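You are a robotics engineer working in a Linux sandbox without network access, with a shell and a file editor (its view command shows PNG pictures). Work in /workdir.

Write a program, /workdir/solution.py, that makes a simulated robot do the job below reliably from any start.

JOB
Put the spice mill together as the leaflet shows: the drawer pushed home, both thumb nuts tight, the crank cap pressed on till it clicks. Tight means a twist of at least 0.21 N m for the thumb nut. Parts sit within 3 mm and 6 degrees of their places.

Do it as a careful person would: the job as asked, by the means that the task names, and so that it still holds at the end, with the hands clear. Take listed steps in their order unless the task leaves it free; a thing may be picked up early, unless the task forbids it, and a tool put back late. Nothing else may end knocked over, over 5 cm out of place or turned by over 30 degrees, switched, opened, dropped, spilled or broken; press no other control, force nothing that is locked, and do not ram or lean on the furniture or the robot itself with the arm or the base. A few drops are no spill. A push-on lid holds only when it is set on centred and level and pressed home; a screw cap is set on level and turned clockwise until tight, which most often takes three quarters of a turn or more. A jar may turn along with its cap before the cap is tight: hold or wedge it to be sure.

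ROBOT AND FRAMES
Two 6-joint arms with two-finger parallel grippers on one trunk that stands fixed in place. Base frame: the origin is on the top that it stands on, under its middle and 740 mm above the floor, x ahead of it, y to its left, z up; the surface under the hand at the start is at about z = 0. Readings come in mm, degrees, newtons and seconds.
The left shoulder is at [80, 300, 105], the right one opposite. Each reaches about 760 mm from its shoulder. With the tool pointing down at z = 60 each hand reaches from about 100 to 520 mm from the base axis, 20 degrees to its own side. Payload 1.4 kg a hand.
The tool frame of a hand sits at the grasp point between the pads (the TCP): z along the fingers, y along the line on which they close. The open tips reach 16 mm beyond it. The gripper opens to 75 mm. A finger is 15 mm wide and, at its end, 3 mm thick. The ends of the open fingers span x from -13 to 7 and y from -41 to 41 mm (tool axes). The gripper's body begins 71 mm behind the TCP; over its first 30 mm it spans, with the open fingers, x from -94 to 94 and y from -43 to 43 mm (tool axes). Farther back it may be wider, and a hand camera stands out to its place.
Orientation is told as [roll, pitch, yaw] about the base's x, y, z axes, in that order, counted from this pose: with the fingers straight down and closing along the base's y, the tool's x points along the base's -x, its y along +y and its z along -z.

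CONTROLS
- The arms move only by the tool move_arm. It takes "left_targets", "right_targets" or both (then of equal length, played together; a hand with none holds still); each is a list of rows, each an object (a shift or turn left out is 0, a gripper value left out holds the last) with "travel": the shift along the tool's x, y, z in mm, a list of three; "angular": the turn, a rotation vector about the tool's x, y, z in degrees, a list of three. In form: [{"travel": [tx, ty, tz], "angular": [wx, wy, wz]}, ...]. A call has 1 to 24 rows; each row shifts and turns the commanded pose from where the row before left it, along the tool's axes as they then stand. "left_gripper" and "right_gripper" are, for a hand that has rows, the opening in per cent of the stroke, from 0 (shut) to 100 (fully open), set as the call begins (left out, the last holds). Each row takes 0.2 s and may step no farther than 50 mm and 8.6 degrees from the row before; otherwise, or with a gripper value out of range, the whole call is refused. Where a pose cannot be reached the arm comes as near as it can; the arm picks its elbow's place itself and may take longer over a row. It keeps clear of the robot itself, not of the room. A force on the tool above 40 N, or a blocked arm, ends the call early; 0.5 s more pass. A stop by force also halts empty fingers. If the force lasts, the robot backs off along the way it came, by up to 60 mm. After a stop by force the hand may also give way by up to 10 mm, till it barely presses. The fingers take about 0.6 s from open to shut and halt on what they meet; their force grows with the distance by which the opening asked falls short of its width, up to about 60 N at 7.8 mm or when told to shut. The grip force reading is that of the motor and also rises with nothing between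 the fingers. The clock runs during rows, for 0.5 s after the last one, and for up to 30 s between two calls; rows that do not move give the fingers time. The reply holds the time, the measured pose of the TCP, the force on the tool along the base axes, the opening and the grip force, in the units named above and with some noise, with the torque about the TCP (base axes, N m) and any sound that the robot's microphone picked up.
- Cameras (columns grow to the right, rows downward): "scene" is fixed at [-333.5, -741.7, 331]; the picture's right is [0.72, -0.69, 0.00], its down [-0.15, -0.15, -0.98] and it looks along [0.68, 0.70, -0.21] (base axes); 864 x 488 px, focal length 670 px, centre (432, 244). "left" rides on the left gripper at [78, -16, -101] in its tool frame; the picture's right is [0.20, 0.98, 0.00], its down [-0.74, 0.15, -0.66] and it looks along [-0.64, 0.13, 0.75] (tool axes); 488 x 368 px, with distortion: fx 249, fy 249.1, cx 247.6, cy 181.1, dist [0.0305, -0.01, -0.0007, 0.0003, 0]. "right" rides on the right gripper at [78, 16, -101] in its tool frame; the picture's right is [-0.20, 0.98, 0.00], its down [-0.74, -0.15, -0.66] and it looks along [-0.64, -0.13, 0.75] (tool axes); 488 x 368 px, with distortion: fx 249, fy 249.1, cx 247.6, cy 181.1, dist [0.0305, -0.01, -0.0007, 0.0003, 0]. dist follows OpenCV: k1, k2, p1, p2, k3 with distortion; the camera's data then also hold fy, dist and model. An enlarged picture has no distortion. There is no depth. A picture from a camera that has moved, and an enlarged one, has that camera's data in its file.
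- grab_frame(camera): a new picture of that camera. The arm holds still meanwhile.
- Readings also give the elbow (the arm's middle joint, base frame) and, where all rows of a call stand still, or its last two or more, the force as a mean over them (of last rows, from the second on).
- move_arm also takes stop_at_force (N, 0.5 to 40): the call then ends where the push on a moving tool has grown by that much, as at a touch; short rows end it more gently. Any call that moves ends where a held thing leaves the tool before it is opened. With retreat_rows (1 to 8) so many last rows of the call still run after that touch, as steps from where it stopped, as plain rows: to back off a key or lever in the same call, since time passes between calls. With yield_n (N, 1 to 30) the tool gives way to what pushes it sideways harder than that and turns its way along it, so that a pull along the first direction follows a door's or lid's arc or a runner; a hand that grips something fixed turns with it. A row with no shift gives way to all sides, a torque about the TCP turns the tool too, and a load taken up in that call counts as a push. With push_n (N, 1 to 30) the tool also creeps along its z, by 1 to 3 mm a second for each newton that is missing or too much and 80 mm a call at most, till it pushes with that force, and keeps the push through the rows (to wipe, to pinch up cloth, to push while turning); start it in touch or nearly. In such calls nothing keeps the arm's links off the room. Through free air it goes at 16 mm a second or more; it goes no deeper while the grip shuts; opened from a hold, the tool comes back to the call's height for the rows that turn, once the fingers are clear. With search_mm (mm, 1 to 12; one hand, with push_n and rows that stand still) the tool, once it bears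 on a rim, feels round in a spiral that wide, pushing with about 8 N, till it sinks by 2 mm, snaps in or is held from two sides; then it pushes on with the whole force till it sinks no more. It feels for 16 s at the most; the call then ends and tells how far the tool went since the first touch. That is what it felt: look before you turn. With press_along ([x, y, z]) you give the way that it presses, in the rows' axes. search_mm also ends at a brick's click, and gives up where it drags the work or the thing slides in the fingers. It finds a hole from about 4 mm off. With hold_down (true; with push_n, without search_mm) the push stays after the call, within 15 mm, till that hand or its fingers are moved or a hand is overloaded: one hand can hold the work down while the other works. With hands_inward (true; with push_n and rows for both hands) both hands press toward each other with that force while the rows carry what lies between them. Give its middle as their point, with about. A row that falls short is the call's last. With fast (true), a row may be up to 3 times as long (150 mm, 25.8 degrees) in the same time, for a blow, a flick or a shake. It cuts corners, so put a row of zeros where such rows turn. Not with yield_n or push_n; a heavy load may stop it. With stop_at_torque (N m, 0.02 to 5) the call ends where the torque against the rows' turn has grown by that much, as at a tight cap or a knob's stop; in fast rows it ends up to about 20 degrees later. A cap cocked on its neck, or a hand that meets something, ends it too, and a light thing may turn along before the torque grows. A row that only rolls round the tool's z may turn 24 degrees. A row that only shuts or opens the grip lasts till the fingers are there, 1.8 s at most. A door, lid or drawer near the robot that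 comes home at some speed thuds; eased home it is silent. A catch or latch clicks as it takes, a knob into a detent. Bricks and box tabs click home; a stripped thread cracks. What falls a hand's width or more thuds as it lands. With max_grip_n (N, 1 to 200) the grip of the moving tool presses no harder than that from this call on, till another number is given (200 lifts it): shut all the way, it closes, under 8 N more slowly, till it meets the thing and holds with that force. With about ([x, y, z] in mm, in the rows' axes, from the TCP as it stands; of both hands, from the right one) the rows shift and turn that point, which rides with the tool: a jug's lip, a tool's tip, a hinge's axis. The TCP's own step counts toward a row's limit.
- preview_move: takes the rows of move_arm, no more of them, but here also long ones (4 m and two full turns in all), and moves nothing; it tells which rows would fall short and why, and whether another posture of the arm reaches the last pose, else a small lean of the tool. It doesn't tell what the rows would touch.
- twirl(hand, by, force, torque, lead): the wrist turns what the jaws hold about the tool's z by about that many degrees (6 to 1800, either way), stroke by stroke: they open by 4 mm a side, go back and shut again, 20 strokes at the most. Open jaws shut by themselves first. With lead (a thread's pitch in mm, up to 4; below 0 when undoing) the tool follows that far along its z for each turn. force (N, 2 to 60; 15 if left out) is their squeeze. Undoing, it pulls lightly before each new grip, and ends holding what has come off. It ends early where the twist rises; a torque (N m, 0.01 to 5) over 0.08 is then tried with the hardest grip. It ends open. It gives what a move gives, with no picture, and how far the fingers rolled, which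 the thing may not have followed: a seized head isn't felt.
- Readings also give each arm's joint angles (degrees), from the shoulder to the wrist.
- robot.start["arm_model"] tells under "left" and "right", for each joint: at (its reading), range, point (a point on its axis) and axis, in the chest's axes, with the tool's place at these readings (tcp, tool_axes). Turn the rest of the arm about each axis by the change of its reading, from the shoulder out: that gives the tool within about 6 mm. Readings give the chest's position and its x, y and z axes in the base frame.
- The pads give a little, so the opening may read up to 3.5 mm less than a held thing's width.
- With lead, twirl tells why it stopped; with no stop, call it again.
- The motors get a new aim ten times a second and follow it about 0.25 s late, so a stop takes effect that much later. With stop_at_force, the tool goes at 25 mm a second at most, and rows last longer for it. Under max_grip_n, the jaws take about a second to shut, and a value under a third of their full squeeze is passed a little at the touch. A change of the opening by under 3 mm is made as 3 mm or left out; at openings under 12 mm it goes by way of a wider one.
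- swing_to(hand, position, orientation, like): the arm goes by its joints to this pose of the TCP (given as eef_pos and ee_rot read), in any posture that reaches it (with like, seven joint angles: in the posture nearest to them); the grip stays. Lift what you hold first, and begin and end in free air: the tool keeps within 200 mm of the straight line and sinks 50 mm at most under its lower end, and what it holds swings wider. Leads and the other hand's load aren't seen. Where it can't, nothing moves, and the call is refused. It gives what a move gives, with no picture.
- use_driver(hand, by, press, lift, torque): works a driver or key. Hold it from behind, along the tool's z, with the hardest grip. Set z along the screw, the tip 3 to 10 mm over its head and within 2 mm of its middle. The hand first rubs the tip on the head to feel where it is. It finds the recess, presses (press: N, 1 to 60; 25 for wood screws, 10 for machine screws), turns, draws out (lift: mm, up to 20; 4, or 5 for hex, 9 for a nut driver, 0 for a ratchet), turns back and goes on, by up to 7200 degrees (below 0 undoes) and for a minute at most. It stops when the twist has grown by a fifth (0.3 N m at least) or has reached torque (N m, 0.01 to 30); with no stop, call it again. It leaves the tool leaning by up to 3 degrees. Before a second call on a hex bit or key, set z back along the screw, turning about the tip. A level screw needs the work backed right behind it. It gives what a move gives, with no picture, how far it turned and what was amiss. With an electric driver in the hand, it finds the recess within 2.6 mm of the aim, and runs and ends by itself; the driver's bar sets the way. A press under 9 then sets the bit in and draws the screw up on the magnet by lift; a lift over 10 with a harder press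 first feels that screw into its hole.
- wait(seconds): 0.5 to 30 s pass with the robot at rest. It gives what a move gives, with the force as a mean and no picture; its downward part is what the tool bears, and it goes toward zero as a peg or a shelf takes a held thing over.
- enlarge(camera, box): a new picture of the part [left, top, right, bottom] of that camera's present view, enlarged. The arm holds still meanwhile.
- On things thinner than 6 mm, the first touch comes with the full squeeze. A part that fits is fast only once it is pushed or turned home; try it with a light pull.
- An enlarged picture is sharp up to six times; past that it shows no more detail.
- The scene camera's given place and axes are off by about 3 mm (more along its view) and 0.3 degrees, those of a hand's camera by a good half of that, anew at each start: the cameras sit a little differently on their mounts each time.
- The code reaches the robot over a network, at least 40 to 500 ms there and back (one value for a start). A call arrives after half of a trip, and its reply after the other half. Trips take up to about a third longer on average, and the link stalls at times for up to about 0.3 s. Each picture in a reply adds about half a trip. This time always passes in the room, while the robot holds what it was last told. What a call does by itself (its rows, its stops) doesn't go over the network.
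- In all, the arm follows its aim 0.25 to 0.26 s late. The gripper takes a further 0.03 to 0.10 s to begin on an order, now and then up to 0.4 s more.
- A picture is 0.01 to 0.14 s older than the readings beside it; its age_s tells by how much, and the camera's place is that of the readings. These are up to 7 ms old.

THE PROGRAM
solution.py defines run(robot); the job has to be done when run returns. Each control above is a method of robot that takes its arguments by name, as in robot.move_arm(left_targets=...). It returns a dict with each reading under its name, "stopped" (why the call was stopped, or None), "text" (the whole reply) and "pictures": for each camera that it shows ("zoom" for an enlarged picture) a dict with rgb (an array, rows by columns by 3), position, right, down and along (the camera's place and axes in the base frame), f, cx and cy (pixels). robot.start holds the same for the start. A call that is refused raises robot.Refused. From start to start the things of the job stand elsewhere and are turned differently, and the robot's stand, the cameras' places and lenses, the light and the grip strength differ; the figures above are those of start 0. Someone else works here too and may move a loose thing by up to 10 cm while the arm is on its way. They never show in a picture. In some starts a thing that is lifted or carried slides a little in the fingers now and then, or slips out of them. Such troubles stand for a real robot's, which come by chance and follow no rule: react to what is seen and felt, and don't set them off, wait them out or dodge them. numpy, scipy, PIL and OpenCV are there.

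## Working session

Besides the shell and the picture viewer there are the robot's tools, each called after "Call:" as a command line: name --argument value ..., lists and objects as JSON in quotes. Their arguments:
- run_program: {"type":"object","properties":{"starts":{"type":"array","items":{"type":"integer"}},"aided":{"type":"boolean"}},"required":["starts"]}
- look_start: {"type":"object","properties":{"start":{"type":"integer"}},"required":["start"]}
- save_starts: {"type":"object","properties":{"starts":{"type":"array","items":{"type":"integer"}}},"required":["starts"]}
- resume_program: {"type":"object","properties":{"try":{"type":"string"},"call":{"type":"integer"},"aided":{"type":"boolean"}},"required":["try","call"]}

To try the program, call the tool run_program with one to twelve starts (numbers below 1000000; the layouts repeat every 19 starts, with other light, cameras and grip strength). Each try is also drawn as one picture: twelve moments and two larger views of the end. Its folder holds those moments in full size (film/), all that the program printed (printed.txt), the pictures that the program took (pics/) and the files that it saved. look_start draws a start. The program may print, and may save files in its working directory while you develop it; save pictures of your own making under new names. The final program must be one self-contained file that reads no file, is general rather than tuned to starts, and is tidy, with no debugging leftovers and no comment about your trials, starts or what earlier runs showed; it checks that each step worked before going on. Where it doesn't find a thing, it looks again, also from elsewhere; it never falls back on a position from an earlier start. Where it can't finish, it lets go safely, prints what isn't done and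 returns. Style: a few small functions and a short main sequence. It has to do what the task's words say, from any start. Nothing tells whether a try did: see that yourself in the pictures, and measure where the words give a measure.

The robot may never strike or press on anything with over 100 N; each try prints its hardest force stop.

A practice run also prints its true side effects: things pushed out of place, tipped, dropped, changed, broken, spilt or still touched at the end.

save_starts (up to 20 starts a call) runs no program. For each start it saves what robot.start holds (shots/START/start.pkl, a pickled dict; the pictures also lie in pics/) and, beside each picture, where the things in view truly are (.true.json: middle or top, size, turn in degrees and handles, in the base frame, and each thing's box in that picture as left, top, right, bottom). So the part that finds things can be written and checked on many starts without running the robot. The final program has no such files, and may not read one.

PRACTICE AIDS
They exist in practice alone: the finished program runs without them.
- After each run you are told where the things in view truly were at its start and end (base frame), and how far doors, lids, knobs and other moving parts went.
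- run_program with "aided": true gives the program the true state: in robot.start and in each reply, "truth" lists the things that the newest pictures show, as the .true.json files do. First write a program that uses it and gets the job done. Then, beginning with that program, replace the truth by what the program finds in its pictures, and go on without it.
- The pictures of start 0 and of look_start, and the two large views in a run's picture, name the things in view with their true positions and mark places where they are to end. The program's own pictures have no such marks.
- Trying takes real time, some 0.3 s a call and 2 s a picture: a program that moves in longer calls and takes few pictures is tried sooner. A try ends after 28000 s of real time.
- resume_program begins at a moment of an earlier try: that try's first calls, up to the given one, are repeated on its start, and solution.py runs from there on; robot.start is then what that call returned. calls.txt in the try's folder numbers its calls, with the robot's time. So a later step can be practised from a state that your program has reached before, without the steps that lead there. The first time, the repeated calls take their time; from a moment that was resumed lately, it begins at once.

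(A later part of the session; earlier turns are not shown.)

```bash
cd /workdir; cat src/40_arm.py src/50_cell.py src/60_calibrate.py
```

```text
# ---------------------------------------------------------------- arms

DOWN = turn(Y, 180)
UPPER_ARM, FOREARM, ELBOW_BEND, WRIST = 264.0, 252.24, 13.76, 74.0
FLANGE_TO_TCP = shift(44.0, 0, 166.1)
LIMITS = np.array([(-140, 140), (-52, 116), (30, 173), (-87, 87), (-87, 87), (-117, 117)], float)
REST = np.array([0.0, -38, 102, 58, 0, 0])
STROKE = 75.0


def frames(joints):
    """Frames of shoulder, elbow, wrist, flange and tool, from the foot of the arm."""
    q = np.moveaxis(joints, -1, 0)
    shoulder = turn(Z, q[0]) @ shift(20, 0, 105)
    elbow = shoulder @ turn(Y, q[1]) @ shift(z=UPPER_ARM)
    wrist = elbow @ turn(Y, q[2] - ELBOW_BEND) @ shift(z=FOREARM)
    flange = wrist @ turn(Y, q[3] + ELBOW_BEND) @ shift(z=WRIST)
    return shoulder, elbow, wrist, flange, flange @ turn(X, -q[4]) @ turn(Z, -q[5]) @ FLANGE_TO_TCP


def joints_for(tool):
    """The joint angles for a tool pose given from the foot of the arm; nan where there are none."""
    x, y, z = np.moveaxis((tool @ inverse(FLANGE_TO_TCP))[..., :3, 3], -1, 0)
    heading = np.degrees(np.arctan2(y, x))
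    axes = turn(Z, -heading) @ tool
    pitch = np.arctan2(axes[..., 0, 2], axes[..., 2, 2]) % (2 * np.pi)
    out, up = np.hypot(x, y) - 20 - WRIST * np.sin(pitch), z - 105 - WRIST * np.cos(pitch)
    cosine = (out ** 2 + up ** 2 - UPPER_ARM ** 2 - FOREARM ** 2) / (2 * UPPER_ARM * FOREARM)
    bend = np.arccos(np.where(abs(cosine) < 1, cosine, np.nan))
    lean = np.arctan2(out, up) - np.arctan2(FOREARM * np.sin(bend), UPPER_ARM + FOREARM * cosine)
    rest = np.stack([lean, bend, pitch - lean - bend, np.arcsin(axes[..., 1, 2].clip(-1, 1)),
                     -np.arctan2(axes[..., 1, 0], axes[..., 1, 1])], -1)
    return np.concatenate([heading[..., None], np.degrees(rest) + (0, ELBOW_BEND, -ELBOW_BEND, 0, 0)], -1)


def leeway(joints):
    """Degrees to the nearest joint limit; negative out of reach."""
    return np.nan_to_num(np.minimum(joints - LIMITS[:, 0], LIMITS[:, 1] - joints).min(-1), nan=-99)


def sag(joints):
    """How far the links bend beyond the motors under their weight."""
    q = np.radians(np.moveaxis(joints, -1, 0))
    pitch = q[1] + q[2] + q[3]
    hand = 1.44 * np.sin(pitch)
    forearm = hand + 4.85 * np.sin(q[1] + q[2] - np.radians(ELBOW_BEND))
    sideways = np.sin(q[4]) * np.cos(pitch)
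    return np.stack([0 * hand, 0.04 * (forearm + 8.2 * np.sin(q[1])), 0.07 * forearm, 0.2 * hand,
                     0.2 * sideways + 0.12 * np.tanh(10 * sideways), 0 * hand], -1)


class Arm:
    """One arm: its readings, its calibration, its hand camera and its plain moves."""

    ERROR_SIZES = np.r_[10, 10, 4, 1, 1, 0.1, [2.0] * 6, [1.2] * 3, [0.15] * 3]

    def __init__(self, robot, name):
        self.robot, self.name = robot, name
        self.foot = shift(60, 300 if name == "left" else -300, 0)
        self.errors, self.sightings = np.zeros(18), []
        self.held, self.opening = None, STROKE
        self.note(robot.start)
        self.aim = self.motors
        self.lens = robot.start["pictures"][name]
        self.mount = self.given_mount = inverse(self.foot @ frames(self.motors)[-1]) @ camera_pose(self.lens)

    def note(self, reply):
        pose = shift(*reply[self.name + "_eef_pos"])
        pose[:3, :3] = Rotation.from_euler("xyz", reply[self.name + "_ee_rot"], degrees=True).as_matrix()
        self.motors = joints_for(inverse(self.foot) @ pose @ DOWN)
        self.gap, self.reply = reply[self.name + "_finger_gap"], reply

    @property
    def joints(self):
        """The motor angles less the play of the first joint."""
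        return self.motors - (0.15 * np.tanh(10 * (self.aim[0] - self.motors[0])), 0, 0, 0, 0, 0)

    def links(self, joints, errors=None):
        errors = self.errors if errors is None else errors
        foot = self.foot @ twist(errors[:6])
        return [foot @ frame for frame in frames(joints + errors[6:12] + sag(joints))]

    @property
    def tool(self):
        return self.links(self.joints)[-1]

    def solve(self, tool):
        joints = joints_for(inverse(self.foot @ twist(self.errors[:6])) @ tool) - self.errors[6:12]
        return joints - sag(joints)

    def learn(self):
        """Fits the errors of the arm and of its camera's mount to the measured camera poses."""
        joints, cameras = (np.array(column) for column in zip(*self.sightings))

        def misses(errors):
            expected = self.links(joints, errors)[-1] @ self.given_mount @ twist(errors[12:])
            miss = untwist(inverse(expected) @ cameras) / (0.6, 0.6, 0.6, 0.12, 0.12, 0.12)
            return np.r_[miss.ravel(), errors / self.ERROR_SIZES]
        self.errors = least_squares(misses, self.errors, loss="soft_l1", f_scale=2, max_nfev=30).x
        self.mount = self.given_mount @ twist(self.errors[12:])

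    def hand(self, tool):
        """The fingers and the palm as bodies."""
        fingers = [Body(shape, tool @ shift(y=side * self.gap / 2)) for shape, side in zip(FINGERS, (1, -1))]
        return fingers + [Body(PALM, tool)]

    def picture(self, target=None, radius=0.0):
        """A view from the hand camera: the whole picture, or the part round a target, enlarged."""
        camera = self.tool @ self.mount
        if target is None:
            picture = self.robot.grab_frame(camera=self.name)["pictures"][self.name]
        else:
            lens = self.lens
            size, (x, y, depth) = np.array(lens["rgb"].shape[1::-1]), apply(inverse(camera), target)
            half = size / 2 * np.clip(2 * lens["f"] * radius / max(depth, 1) / size[1], 1 / 6, 0.95)
            middle = np.clip(np.array([x, y]) / max(depth, 1) * lens["f"] + (lens["cx"], lens["cy"]), half, size - half)
            corners = [int(value) for value in np.r_[middle - half, middle + half]]
            picture = self.robot.enlarge(camera=self.name, box=corners)["pictures"]["zoom"]
        return View(picture, camera, self.hand(self.tool))

    def play(self, path, opening=None):
        """Commands the joint angles of the path, one per row, after setting the opening (mm)."""
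        poses = frames(np.array([self.aim, *path]))[-1]
        steps = untwist(inverse(poses[:-1]) @ poses[1:])
        rows = [{"travel": step[:3].tolist(), "angular": step[3:].tolist()} for step in steps]
        for first in range(0, len(rows), 24):
            orders = {self.name + "_targets": rows[first:first + 24]}
            if opening is not None and first == 0:
                self.opening = float(np.clip(opening, 0, STROKE))
                orders[self.name + "_gripper"] = 100 * self.opening / STROKE
            reply = self.robot.move_arm(**orders)
            self.note(reply)
            self.aim = np.array(path[:first + 24][-1])
            if reply["stopped"] or "out of reach" in reply["text"]:
                self.aim = self.motors
                raise Trouble(f"the {self.name} arm stopped: {reply['stopped'] or 'out of reach'}")

    def glide(self, *waypoints, pace=1.0):
        """Goes through the waypoints on straight lines in joint space."""
        path = [self.aim]
        for goal in waypoints:
            line = np.linspace(path[-1], goal, 41)
            poses = frames(line)[-1]
            steps = untwist(inverse(poses[:-1]) @ poses[1:])
            rows = 40 * max(length(steps[:, :3]).max() / 45, length(steps[:, 3:]).max() / 8) / pace
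            path += list(np.linspace(path[-1], goal, int(rows) + 2)[1:])
        self.play(path[1:])

    def reset_aim(self, joints):
        """Commands these joint angles outright, so that the aim is known exactly."""
        pose = self.foot @ frames(joints)[-1] @ DOWN
        self.note(self.robot.swing_to(hand=self.name, position=pose[:3, 3].tolist(), orientation=Rotation.from_matrix(
            pose[:3, :3]).as_euler("xyz", degrees=True).tolist()))
        self.aim = joints

    def grip(self, opening):
        self.play([self.aim] * 3, opening)


# ---------------------------------------------------------------- keeping clear

def finger_cloud():
    tip, root = (Shape([corners], step=2) for corners in FINGER_PIECES)
    ribs = [np.linspace((6, y, z), (x0, y, z), int((6 - x0) / 6) + 2)
            for z, x0, thick in ((8, -13, 3.7), (0, -21, 5.2), (-20, -43, 12), (-35, -64, 19)) for y in (0, thick)]
    return np.concatenate([tip.cloud(4), root.cloud(8), *ribs])


FINGER_CLOUD = finger_cloud()
PALM_CLOUD = np.concatenate([box(x, x, -40, 40, -87, -60)[:4] * (1, k, 1)
                             for x in np.linspace(-95, 4, 12) for k in (0.1, 0.3, 0.55, 0.8, 1)])


def hand_spheres(arm, gap):
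    """Centres in the tool frame and radii, safety margins included, that cover the hand."""
    fingers = np.concatenate([(FINGER_CLOUD + (0, gap / 2, 0)) * (1, side, 1) for side in (1, -1)])
    camera = apply(arm.mount, (0, 0, -10))
    groups = [(fingers, 1.0 + (16 - fingers[:, 2]) * 0.03), (PALM_CLOUD, 6), (camera[None], 23),
              (np.linspace((-16, 0, -121), camera, 10), 10), (np.linspace((-44, 0, -105), (-44, 0, -180), 4), 37),
              (np.array([(-85.0, 0, -100)]), 24)]
    return (np.concatenate([centres for centres, _ in groups]),
            np.concatenate([np.broadcast_to(radius, len(centres)) for centres, radius in groups]))


def link_spheres(links):
    """Centres and radii that cover base, upper arm, forearm and wrist."""
    shoulder, elbow, wrist, flange, _ = links
    spots = [(shoulder, (-20, 0, -60), 50), (shoulder, (0, 0, 0), 50),
             *((elbow, (0, 0, z), 40) for z in (-220, -176, -132, -88, -44)), (elbow, (0, 0, 0), 50),
             *((wrist, (x, 0, z), 38) for x, z in ((-52, -215), (-44, -175), (-33, -130), (-22, -85), (-11, -42))),
             (wrist, (0, 0, 0), 45), (flange, (-66, 0, 0), 46)]
    return np.stack([apply(frame, spot) for frame, spot, _ in spots], -2), np.array([r for *_, r in spots], float)


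MAST = np.array([(0, 0, 20), (0, 0, 70), *((-0.35 * z, 0, 100 + z) for z in range(0, 500, 50))], float)


def sphere_gaps(a, a_radii, b, b_radii):
    return (length(a[..., :, None, :] - b[..., None, :, :]) - a_radii[:, None] - b_radii).min((-1, -2))


class Cell:
    """Both arms and all that is known to stand round them."""

    def __init__(self, robot):
        self.robot = robot
        self.arms = [Arm(robot, name) for name in ("left", "right")]
        self.mill, self.backdrop, self.unseen = Body(MILL, None), Body(BACKDROP, None), Body(UNSEEN, np.eye(4))
        self.fixtures, self.parts = [], []

    def other(self, arm):
        return self.arms[arm is self.arms[0]]

    def bodies(self, *without):
        held = [arm.held[0] for arm in self.arms if arm.held]
        return [body for body in [self.mill, self.backdrop, self.unseen, *self.fixtures, *self.parts]
                if body.pose is not None and body not in [*without, *held]]

    def bulk(self, arm):
        """Spheres that roughly cover an arm where it now stands."""
        links = arm.links(arm.joints)
        centres, radii = link_spheres(links)
        hand = [(-44, 0, -170), (-44, 0, -100), (-20, 0, -30), (10, 0, -110), apply(arm.mount, (0, 0, -10))]
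        return np.r_[centres, apply(links[-1], hand)], np.r_[radii, 40, 75, 60, 25, 25]

    def clearance(self, arm, joints, gap, bodies, load=None, alone=False, enough=12.0):
        """The room, up to enough mm, that the arm has at each row of joints; negative on a collision."""
        room = np.full(len(joints), -99.0)
        within = leeway(joints) >= 0
        if not within.any():
            return room
        links = arm.links(joints[within])
        centres, radii = hand_spheres(arm, gap)
        if load is not None:
            centres, radii = np.r_[centres, load], np.r_[radii, np.full(len(load), 2.0)]
        hand, (limbs, limb_radii) = apply(links[-1], centres), link_spheres(links)
        coarse = (radii > 15) | (np.arange(len(radii)) % 12 == 0)
        least = sphere_gaps(hand[:, coarse], radii[coarse] + 6, limbs[:, :10], limb_radii[:10])
        outer, outer_radii = np.concatenate([hand[:, coarse], limbs[:, 2:]], 1), np.r_[radii[coarse], limb_radii[2:]]
        least = np.minimum(least, sphere_gaps(outer, outer_radii, MAST, np.full(len(MAST), 65.0)))
        if not alone:
            least = np.minimum(least, sphere_gaps(outer, outer_radii + 15, *self.bulk(self.other(arm))))
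        points, radii = np.concatenate([hand, limbs[:, 4:]], 1), np.r_[radii, limb_radii[4:] + 5]
        least = np.minimum(least, (points[..., 2] - radii).min(1))
        for body in bodies:
            near = (least > 0) & (length(links[-1][:, :3, 3] - body.middle) < body.shape.size / 2 + 420)
            if near.any():
                least[near] = np.minimum(least[near], (body.distance(points[near], radii + enough) - radii).min(1))
        room[within] = least.clip(None, enough)
        return room

    def route(self, arm, goal):
        """Waypoints from the arm's aim to the goal that keep clear of everything."""
        bodies = self.bodies()
        load = apply(arm.held[1], arm.held[0].shape.cloud(6)) if arm.held else None

        def room(joints):
            return self.clearance(arm, joints, arm.gap, bodies, load)

        def is_clear(*waypoints):
            path = np.concatenate([np.linspace(a, b, int(abs(b - a).max() / 2) + 2)
                                   for a, b in zip(waypoints, waypoints[1:])])
            tools = frames(path)[-1][:, :3, 3]
            needed = np.minimum(np.minimum(ends[0] - 1 + length(tools - tools[0]) / 12,
                                           ends[1] - 1 + length(tools - tools[-1]) / 12), 9)
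            return all((room(path[k::4]) >= needed[k::4]).all() for k in range(min(4, len(path))))

        start = arm.aim
        ends = room(np.array([start, goal]).clip(*LIMITS.T)).clip(None, 3)
        if is_clear(start.clip(*LIMITS.T), goal):
            return [goal]
        tucked = [np.r_[end[0], REST[1:4], end[4:]] for end in (start, goal)]
        mix = RANDOM.random((300, 1))
        vias = start * mix + goal * (1 - mix) + RANDOM.normal(size=(300, 6)) * 14 - (0, 14, 6, 0, 0, 0)
        vias = vias[room(vias) > 11]
        vias = vias[np.argsort(abs(vias - start).max(1) + abs(vias - goal).max(1))]
        raised = [end - (0, 12, 4, 4, 0, 0) for end in (start, goal)]
        for waypoints in [*([via] for via in vias[:30:2]), raised, tucked, [raised[0], *tucked, raised[1]],
                          *([raised[0], via, raised[1]] for via in vias[:40]), *([via] for via in vias[30:])]:
            if is_clear(start.clip(*LIMITS.T), *waypoints, goal):
                return [*waypoints, goal]
        raise Trouble(f"the {arm.name} arm finds no clear way")

    def travel(self, arm, goal):
        arm.glide(*self.route(arm, goal), pace=0.7 if arm.held else 1.0)

    def park(self, arm):
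        self.travel(arm, REST + (np.sign(arm.foot[1, 3]) * 25, 0, 0, 0, 0, 0))

    def viewpoints(self, arm, target, distances, count=1500):
        """Joint angles and camera poses that have the target in the free part of the picture."""
        spread = RANDOM.uniform(-1, 1, (7, count))
        tools = turn(Z, 180 * spread[0]) @ turn(Y, 65 * abs(spread[1])) @ DOWN @ turn(Z, 180 * spread[2])
        sight = unit(np.c_[0.2 * spread[3], -0.38 + 0.1 * spread[4], np.ones(count)])
        spots = apply(arm.mount, sight * np.interp(spread[5], (-1, 1), distances)[:, None])
        tools[:, :3, 3] = target - (tools[:, :3, :3] @ spots[..., None])[..., 0]
        joints = arm.solve(tools)
        within = leeway(joints) > 3
        return joints[within], tools[within] @ arm.mount

    def look_from(self, arm, target, distances, merit, without=(), spare=8.0):
        """Takes the arm to the clear viewpoint that has the most merit(directions to the eye)."""
        joints, cameras = self.viewpoints(arm, target, distances, 6000)
        eyes = cameras[:, :3, 3]
        order = np.argsort(abs(joints - arm.aim).max(1) / 250 - merit(unit(eyes - target)))
        for batch in np.array_split(order, len(order) // 40 + 1):
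            for i in batch[self.clearance(arm, joints[batch], arm.gap, self.bodies(), enough=spare + 1) > spare]:
                if self.in_sight(arm, joints[i], eyes[i], target, without):
                    try:
                        route = self.route(arm, joints[i])
                    except Trouble:
                        continue
                    return arm.glide(*route)
        raise Trouble(f"the {arm.name} arm finds no place to look from")

    def in_sight(self, arm, joints, eye, target, without):
        ray = np.linspace(eye, target, 30)
        limbs, radii = link_spheres(arm.links(joints))
        others, other_radii = self.bulk(self.other(arm))
        if sphere_gaps(ray, np.full(30, 8.0), np.r_[limbs[:12], others[:17]], np.r_[radii[:12], other_radii[:17]]) < 0:
            return False
        return not any(body.hides(eye, target[None], 3.0)[0] and body.distance(target[None])[0] > 3
                       for body in self.bodies(*without))


# ---------------------------------------------------------------- calibration

def rise(arm):
    """Lifts the hand straight up, tilting it as far as the wrist needs, and shuts the fingers."""
    path = [arm.solve(shift(z=h) @ twist((0, 0, 0, *(-0.3 * h * frames(arm.aim)[0][:3, 1])), arm.tool[:3, 3]) @ arm.tool)
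            for h in np.linspace(25, 125, 5)]
    arm.play(path)
    arm.reset_aim(path[-1])
    arm.grip(0)


def top_view(view, height, low, high, scale):
    """The picture laid on a level plane: its colours, their points, and where the camera sees it."""
    points = np.stack([*np.meshgrid(*(np.arange(a, b, scale) for a, b in zip(low, high)), indexing="ij")], -1)
    points = np.dstack([points, np.full(points.shape[:2], height)])
    return cv2.remap(view.rgb, view.project(points).astype(np.float32), None, cv2.INTER_LINEAR), points


def sight_mill(view, pose, reach):
    """Fits the mill body in one view from a rough pose. Gives the score and the fitted pose."""
    body = Body(MILL, pose)
    rolls = [twist(np.r_[0, 0, 0, roll * unit(body.middle - view.eye)], view.eye) for roll in (0, -2.5, 2.5, -5, 5)]
    starts = [(*slide(view, [Body(MILL, roll @ pose)], reach), roll) for roll in rolls[:1 if reach < 20 else 5]]
    _, slid, roll = max(starts, key=lambda start: start[0])
    pose = slid @ roll @ pose
    fit = Fit([view], [Body(MILL, pose)], apply(pose, MILL.middle), [15] * 3 + [4] * 3, (8, 6, 4, 3, 2, 1.5, 1, 1))
    return fit.score, fit.motion @ pose


def mill_guesses(view):
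    """Poses of the mill body under the largest green patches of the view."""
    colours, points = top_view(view, DECK, (150, -450), (560, 450), 4)
    red, green, blue = np.moveaxis(colours + 4.0, -1, 0)
    share = cv2.blur(((green > 1.17 * red) & (green > 0.85 * blue) & (blue > 0.9 * red)) * 1.0, (35, 31))
    for _ in range(3):
        best = np.unravel_index(share.argmax(), share.shape)
        if share[best] < 0.3:
            return
        plateau = (share > 0.93 * share[best]) & (length(points - points[best]) < 90)
        share[length(points - points[best]) < 90] = 0
        yield shift(*points[plateau].mean(0)[:2])


def find_mill(cell):
    for arm, y in [(arm, y) for y in (0, -150, 150) for arm in cell.arms]:
        cell.look_from(arm, np.array([370.0, y, DECK]), (330, 420), lambda way: way[:, 2], spare=25)
        view = arm.picture()
        for guess in mill_guesses(view):
            for yaw in (0, -15, 15, -30, 30):
                score, pose = sight_mill(view, guess @ turn(Z, yaw), 24)
                if score > 0.45:
                    centre = apply(pose, (0, 0, DECK))
                    centre = view.eye + (centre - view.eye) * (DECK - view.eye[2]) / (centre[2] - view.eye[2])
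                    cell.mill = Body(MILL, shift(*centre[:2]) @ turn(Z, np.degrees(np.arctan2(pose[1, 0], pose[0, 0]))))
                    cell.backdrop.pose = cell.mill.pose
                    return
    raise Trouble("the mill body is not to be seen")


def calibrate(cell, arm, wanted=8):
    """Learns the arm's errors from views of the mill body out of many directions."""
    middle, ways = apply(cell.mill.pose, (-10, 0, 80)), []

    def novelty(way):
        return np.min([angle_between(way, old) / 40 for old in ways] + [1 + way[:, 2]], 0)

    for _ in range(2 * wanted):
        known = len(arm.sightings) > 1
        cell.look_from(arm, middle, (230, 330) if known else (290, 380), novelty, spare=12 if known else 25)
        view = arm.picture(middle, 105 if known else 135)
        ways.append(unit(view.eye - middle))
        score, pose = sight_mill(view, cell.mill.pose, 14 if known else 44)
        if score > 0.45:
            arm.sightings.append((arm.joints, cell.mill.pose @ inverse(pose) @ view.pose))
            arm.learn()
        if len(arm.sightings) == wanted:
            return
    raise Trouble(f"the {arm.name} arm could not be calibrated")


def square_up(cell):
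    """Moves the mill's pose, and all that is measured from it, till the arms' feet are where they belong."""
    for _ in range(3):
        left, right = (arm.foot[:3, 3] + arm.errors[:3] for arm in cell.arms)
        x, y, _ = (left + right) / 2
        motion = shift(60) @ turn(Z, np.degrees(np.arctan2(*(left - right)[:2]))) @ shift(-x, -y)
        cell.mill.pose = cell.backdrop.pose = motion @ cell.mill.pose
        for arm in cell.arms:
            arm.sightings = [(joints, motion @ camera) for joints, camera in arm.sightings]
            arm.learn()


def prepare(cell):
    for arm in cell.arms:
        rise(arm)
    find_mill(cell)
    for arm in cell.arms:
        calibrate(cell, arm)
        cell.park(arm)
    square_up(cell)
```

View /workdir/start0/pics/000_scene.png

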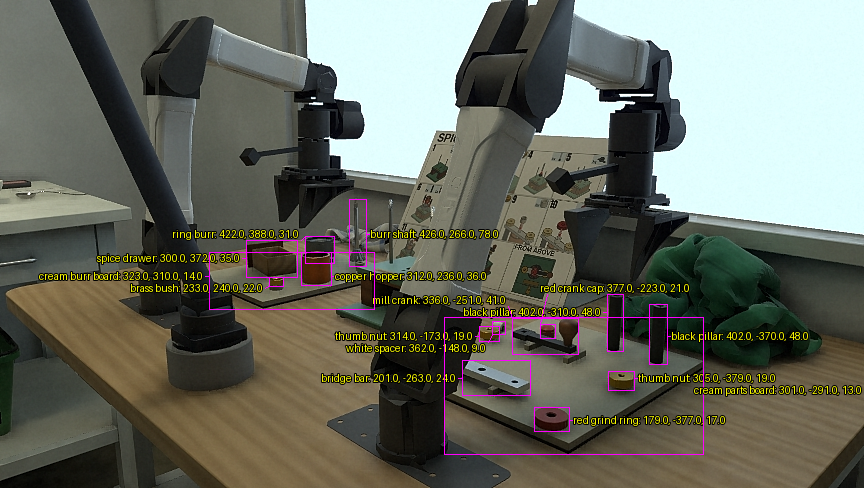

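```bash
cd /workdir; cat dev/dbg.py dev/metro2.py dev/t4.py dev/t2.py dev/build.py; ls pics start0/pics shots/4 shots/4/pics; cat tt.py
```

```text
import numpy as np, cv2, pickle, time
from view import *
np.set_printoptions(precision=2,suppress=True,linewidth=170)
def overlay(L,view,bodies,scale=1,others=(),col=(255,0,255),im=None):
    if im is None:
        im=bright(view.rgb); im=cv2.resize(im,None,fx=scale,fy=scale,interpolation=cv2.INTER_CUBIC)
    for b in bodies:
        i=view.edges(b.shape,b.pose,[o for o in list(bodies)+list(others) if o is not b])
        if len(i):
            for u in (view.project(L.apply(b.pose,b.shape.points[i]))+.5)*scale-.5: 
                x,y=int(round(u[0])),int(round(u[1]))
                if 0<=x<im.shape[1] and 0<=y<im.shape[0]: im[y,x]=col
    return im
def up(view,im):
    return np.ascontiguousarray(im[::-1,::-1]) if view.pose[2,1]>0 else im
def label(im,t):
    im=np.ascontiguousarray(im); cv2.putText(im,t,(3,im.shape[0]-6),0,.45,(255,255,0),1); return im
MILLXY={s:((337.5 if s<2 else 387.5),y) for s,y in enumerate([10,110,110,-40,10,110,10,10,-190,-190,-190,60,60,-90,-40,110,110,10,110])}
def startno():
    import os
    return int(os.getcwd().split('start')[-1].split('_')[0])
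class Spy:
    "forwards calls, keeps the newest truth"
    def __init__(s,robot): s.r=robot; s.start=robot.start; s.Refused=robot.Refused; s.truth=[]; s.calls=0; s.take(robot.start)
    def take(s,rep):
        new=[t for t in rep.get('truth',[]) if 'size' in t]
        for t in new:
            same=[o for o in s.truth if o['name']==t['name']]
            two=t['name'] in('thumb nut','black pillar')
            if same and (not two or len(same)==2 or min(np.linalg.norm(np.subtract(o['centre'],t['centre'])) for o in same)<5):
                s.truth.remove(min(same,key=lambda o:np.linalg.norm(np.subtract(o['centre'],t['centre']))))
            s.truth.append(t)
    def __getattr__(s,n):
        f=getattr(s.r,n)
        def g(**k):
            r=f(**k); s.calls+=1; s.take(r); return r
        return g
def to_mine(L,cell):
    x,y=MILLXY[startno()%19]
    return cell.mill.pose@L.inverse(L.shift(x,y))
import sys; sys.path.insert(0,'/workdir/dev')
from lib import *
import lib as L
from dbg import *
from scipy.spatial import cKDTree
def load(run,name,near=None):
    d=[x for x in pickle.load(open(f'/workdir/runs/{run}/data.pkl','rb')) if name==x['t']['name'] and (near is None or abs(x['t']['centre'][0]-near)<3)]
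    vs=[]
    for x in d:
        hand=[Body(s,x['tool']) for s in FINGERS]+[Body(PALM,x['tool'])]
        v=View(x['pic'],x['pose'].copy(),hand); v.pose0=x['pose'].copy(); vs.append(v)
    # views of one stop share a correction
    return vs,d[0]['t']
def bundle(fn,P,fixed,groups,reaches=(14,10,7,5,4,3,2,2,1.5),step=.7,free_after=2):
    P=dict(P); keys=[k for k in P if k not in fixed]; nk=len(keys)
    for it,reach in enumerate(reaches):
        sh=Shape(*fn(P),step=step); dV=[]
        for k in keys:
            s2=Shape(*fn({**P,k:P[k]+.02}),step=step)
            f=lambda s:np.c_[s.points,abs(s.tangents)*3,(s.face_a+s.face_b)*.5]
            dd,j=cKDTree(f(s2)).query(f(sh)); d=(s2.points[j]-sh.points); d-=sh.tangents*(d*sh.tangents).sum(1)[:,None]; d[length(d)>.1]=0; dV.append(d/.02)
        dV=np.array(dV).reshape(nk,-1,3)*(it>=free_after)
        stops=[]
        for g in groups:
            for v in g[0]:
                if not any(np.allclose(v.pose0[:3,3],s,atol=.5) for s in stops): stops.append(v.pose0[:3,3])
                v.k=[np.allclose(v.pose0[:3,3],s,atol=.5) for s in stops].index(True)
        n=nk+6*len(groups)+6*len(stops); rows=[]; x0=np.zeros(n); pri=np.r_[np.full(nk,1/4.),np.tile([1e-2]*6,len(groups)),np.tile(1/np.array([.7]*3+[.2]*3)**2,len(stops))]
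        for gi,g in enumerate(groups):
            T=g[1]; c=apply(T,sh.middle)
            for v in g[0]:
                i=v.edges(sh,T,most=1500)
                if not len(i): continue
                Xw=apply(T,sh.points[i]); uv,nn=v.lines(sh,T,i); tg,w=v.snap(uv,nn,reach)
                g3=np.stack([((v.project(Xw+d)-uv)*nn).sum(1) for d in np.eye(3)/100],1)*100
                J=np.zeros((len(i),n)); J[:,:nk]=np.einsum('knj,nj->nk',dV[:,i],g3@T[:3,:3])
                J[:,nk+6*gi:nk+6*gi+6]=np.c_[g3,np.radians(np.cross(Xw-c,g3))]
                o=nk+6*len(groups)+6*v.k; J[:,o:o+6]=-np.c_[g3,np.radians(np.cross(Xw-v.eye,g3))]
                x0[o:o+6]=getattr(v,'x',np.zeros(6))
                rows.append((J,((uv-tg)*nn).sum(1),w))
        J,r,w0=(np.concatenate(c) for c in zip(*rows)); x=np.zeros(n)
        for _ in range(5):
            w=w0/(1+(r/(.6*reach))**2)**2/6
            H=J.T@(J*w[:,None])+np.diag(pri); dx=-np.linalg.solve(H,J.T@(w*r)+pri*(x+x0)); x+=dx; r=r+J@dx
        for k,d in zip(keys,x): P[k]+=d
        for gi,g in enumerate(groups):
            g[1]=twist(x[nk+6*gi:nk+6*gi+6],apply(g[1],sh.middle))@g[1]
            for v in g[0]:
                o=nk+6*len(groups)+6*v.k; v.x=x0[o:o+6]+x[o:o+6]; v.pose=twist(v.x,v.pose0[:3,3])@v.pose0
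    sd=np.sqrt(np.diag(np.linalg.inv(H)))
    print(' '.join(f'{k}={P[k]:.2f}'+(f'(±{s:.2f})' if s>.12 else '') for k,s in zip(keys,sd)),'| med res',np.median(abs(r[w0>.3])).round(2),'view corr',np.std([v.x for g in groups for v in g[0]],0))
    sh=Shape(*fn(P),step=step)
    return P,sh
def seed(shape,vs,t,cands):
    best=[]
    for R in cands:
        T=shift(*t['centre'])@R@shift(*-shape.middle)
        f=Fit(vs[:7:2] if len(vs)<9 else vs[::len(vs)//4],[Body(shape,T)],np.array(t['centre']),[3]*3+[12]*3,(20,14,9,6,4))
        best.append((f.score,f.motion@T))
    return max(best,key=lambda b:b[0])[1]
def show(sh,groups,fn='/tmp/a.png',n=8,cols=4):
    al=[(v,g[1]) for g in groups for v in g[0]]
    al=[al[int(i)] for i in np.linspace(0,len(al)-1,n)]
    return [up(v,overlay(L,v,[Body(sh,T)],col=(0,255,255))) for v,T in al]
def bev(r,z0,z1,c,**k): return lathe((r-c,z0),(r,z0+c),(r,z1-c),(r-c,z1),**k)
def lying(t): return [turn(Z,t['yaw']+a)@turn(X,t['tilt']) for a in range(0,360,30)]
def run(robot):
    import sys,time,types,pickle; sys.path.insert(0,'/workdir/dev')
    import dbg
    cell=Cell(robot); prepare(cell); arm=cell.arms[dbg.startno()%2]; s=np.sign(arm.foot[1,3])
    T0=cell.mill.pose@shift(-10,0,215)@turn(Z,-s*35)@turn(Y,-48)@DOWN
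    cell.unseen.pose=None; cell.travel(arm,arm.solve(T0)); arm.grip(60)
    q=arm.solve(T0); log=[]; n=arm.name
    for j in range(6):
        for a in np.r_[np.arange(0,1.6,.25),np.arange(1.25,-1.6,-.25),np.arange(-1.25,.1,.25)]:
            arm.play([q+np.eye(6)[j]*a]); r=arm.reply
            g=robot.enlarge(camera=n,box=[100,20,380,230]); p=g['pictures']['zoom']
            log.append(dict(j=j,a=a,aim=arm.aim,r={k:v for k,v in r.items() if k!='pictures'},g={k:v for k,v in g.items() if k!='pictures'},pic=p))
    pickle.dump((log,n,arm.errors,arm.given_mount,cell.mill.pose),open('data.pkl','wb'))
def run(robot):
    import sys,time,types,pickle; sys.path.insert(0,'/workdir/dev')
    import dbg
    L=types.SimpleNamespace(**globals())
    robot=dbg.Spy(robot); cell=Cell(robot); prepare(cell); S=dbg.startno()
    print(untwist(cell.mill.pose),[a.errors[:6] for a in cell.arms])
    W=dbg.to_mine(L,cell); data=[]
    for arm,s in zip(cell.arms,(1,-1)):
        for x in (220,450):
            tgt=np.array([x,cell.mill.pose[1,3]+s*300,10.])
            try: cell.look_from(arm,tgt,(200,380),lambda w:w[:,2]); arm.picture()
            except Trouble: pass
        cell.park(arm)
    bodies={}
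    for i,t in enumerate(robot.truth):
        n=t['name']
        if n in('mill body','mill leaflet') or 'cloth' in n or 'shirt' in n: continue
        sx,sy,sz=t['size']
        if 'board' in n: b=Body(Shape([box(-120,120,-145,145,-12,-1)],step=99),W@shift(*t['centre'])@turn(Z,t['yaw']))
        elif t['tilt']>5 and t['tilt']<175:
            r=max(t['size'])/2*1.1; h=t['centre'][2]; b=Body(Shape([box(-r,r,-r,r,-h,h+3)],step=99),W@shift(*t['centre']))
        elif n=='burr shaft': b=Body(Shape([cylinder(16,-66,-25),cylinder(7,-66,66)],step=99),W@shift(*t['centre']))
        else: b=Body(Shape([box(-sx/2,sx/2,-sy/2,sy/2,-sz/2,sz/2)],step=99),W@shift(*t['centre'])@turn(Z,t['yaw']))
        b.t=t; cell.parts.append(b)
    cell.unseen.pose=None
    want={15:['brass bush','burr shaft','ring burr','spice drawer','cream burr board'],4:['thumb nut','white spacer','mill crank','bridge bar','black pillar','red grind ring','red crank cap'],
          13:['red crank cap','brass bush'],8:['brass bush','ring burr'],11:['burr shaft','copper hopper'],9:['white spacer'],12:['ring burr','red grind ring']}[S]
    for arm in cell.arms:
        for b in cell.parts:
            t=b.t; c=b.pose[:3,3]
            if t['name'] not in want or (c[1]>cell.mill.pose[1,3])!=(arm.name=='left'): continue
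            r=max(t['size'])*.62; ways=[]
            if 'board' in t['name']: r=190
            for k in range(7):
                def novelty(w): return np.min([angle_between(w,o)/40 for o in ways]+[1+w[:,2]],0)
                try: cell.look_from(arm,c,(max(135,r*1.6),max(190,r*2.2)),novelty,without=[b])
                except Trouble as e: print(t['name'],e); continue
                ways.append(unit((arm.tool@arm.mount)[:3,3]-c))
                zs=[(c,r)]
                if t['name']=='burr shaft' and t['tilt']<5: zs+=[(c+(0,0,48),22),(c-(0,0,48),24)]
                if t['name']=='burr shaft' and t['tilt']>5: zs+=[(c+sg*45*np.array([np.cos(a),np.sin(a),0]),30) for sg in (1,-1) for a in [np.radians(t['yaw'])]] if k<1 else []
                if t['name']=='mill crank': zs+=[(c+(0,35,-15),17)]
                for tg,rr in zs:
                    v=arm.picture(tg,rr)
                    data.append(dict(t=t,pic=dict(rgb=v.rgb,f=v.focal[0],fy=v.focal[1],cx=v.centre[0]+.5,cy=v.centre[1]+.5),pose=inverse(W)@v.pose,tool=inverse(W)@arm.tool,r=rr))
            pickle.dump(data,open('data.pkl','wb'))
        cell.park(arm)
    pickle.dump(robot.truth,open('truth.pkl','wb'))
import glob,sys
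src=''.join(open(f).read() for f in sorted(glob.glob('/workdir/src/*.py')))
open('/workdir/dev/lib.py','w').write(src)
if len(sys.argv)>1:
    extra='' if sys.argv[1]=='final' else '\n\n'+open(sys.argv[1]).read()
    open('/workdir/solution.py','w').write(src+extra)
print(src.count('\n'),'lines')
pics:

shots/4:
pics
start.pkl

shots/4/pics:
000_left.json
000_left.png
000_left.true.json
000_right.json
000_right.png
000_right.true.json
000_scene.json
000_scene.png
000_scene.true.json

start0/pics:
000_left.json
000_left.png
000_right.json
000_right.png
000_scene.json
000_scene.png
import json,glob,collections,pickle
import numpy as np
D=collections.defaultdict(list)
for s in range(19):
    th={}
    for c in ['scene','left','right']:
        for t in json.load(open(f'shots/{s}/pics/000_{c}.true.json'))['things']:
            if 'size' not in t: print(s,c,t); continue
            th[(t['name'],tuple(t['centre']))]=t
    for k,t in sorted(th.items()):
        D[t['name']].append((s,[int(x) for x in t['centre']],int(t['yaw']),t['tilt']))
for n in D:
    print(n, '; '.join(f"{s}:{c[0]},{c[1]},{c[2]} y{y}"+(f" T{t}" if t else '') for s,c,y,t in D[n]))
st=pickle.load(open('shots/0/start.pkl','rb'))
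print(st.keys()); print(st['arm_model']); print(st['text'])
```

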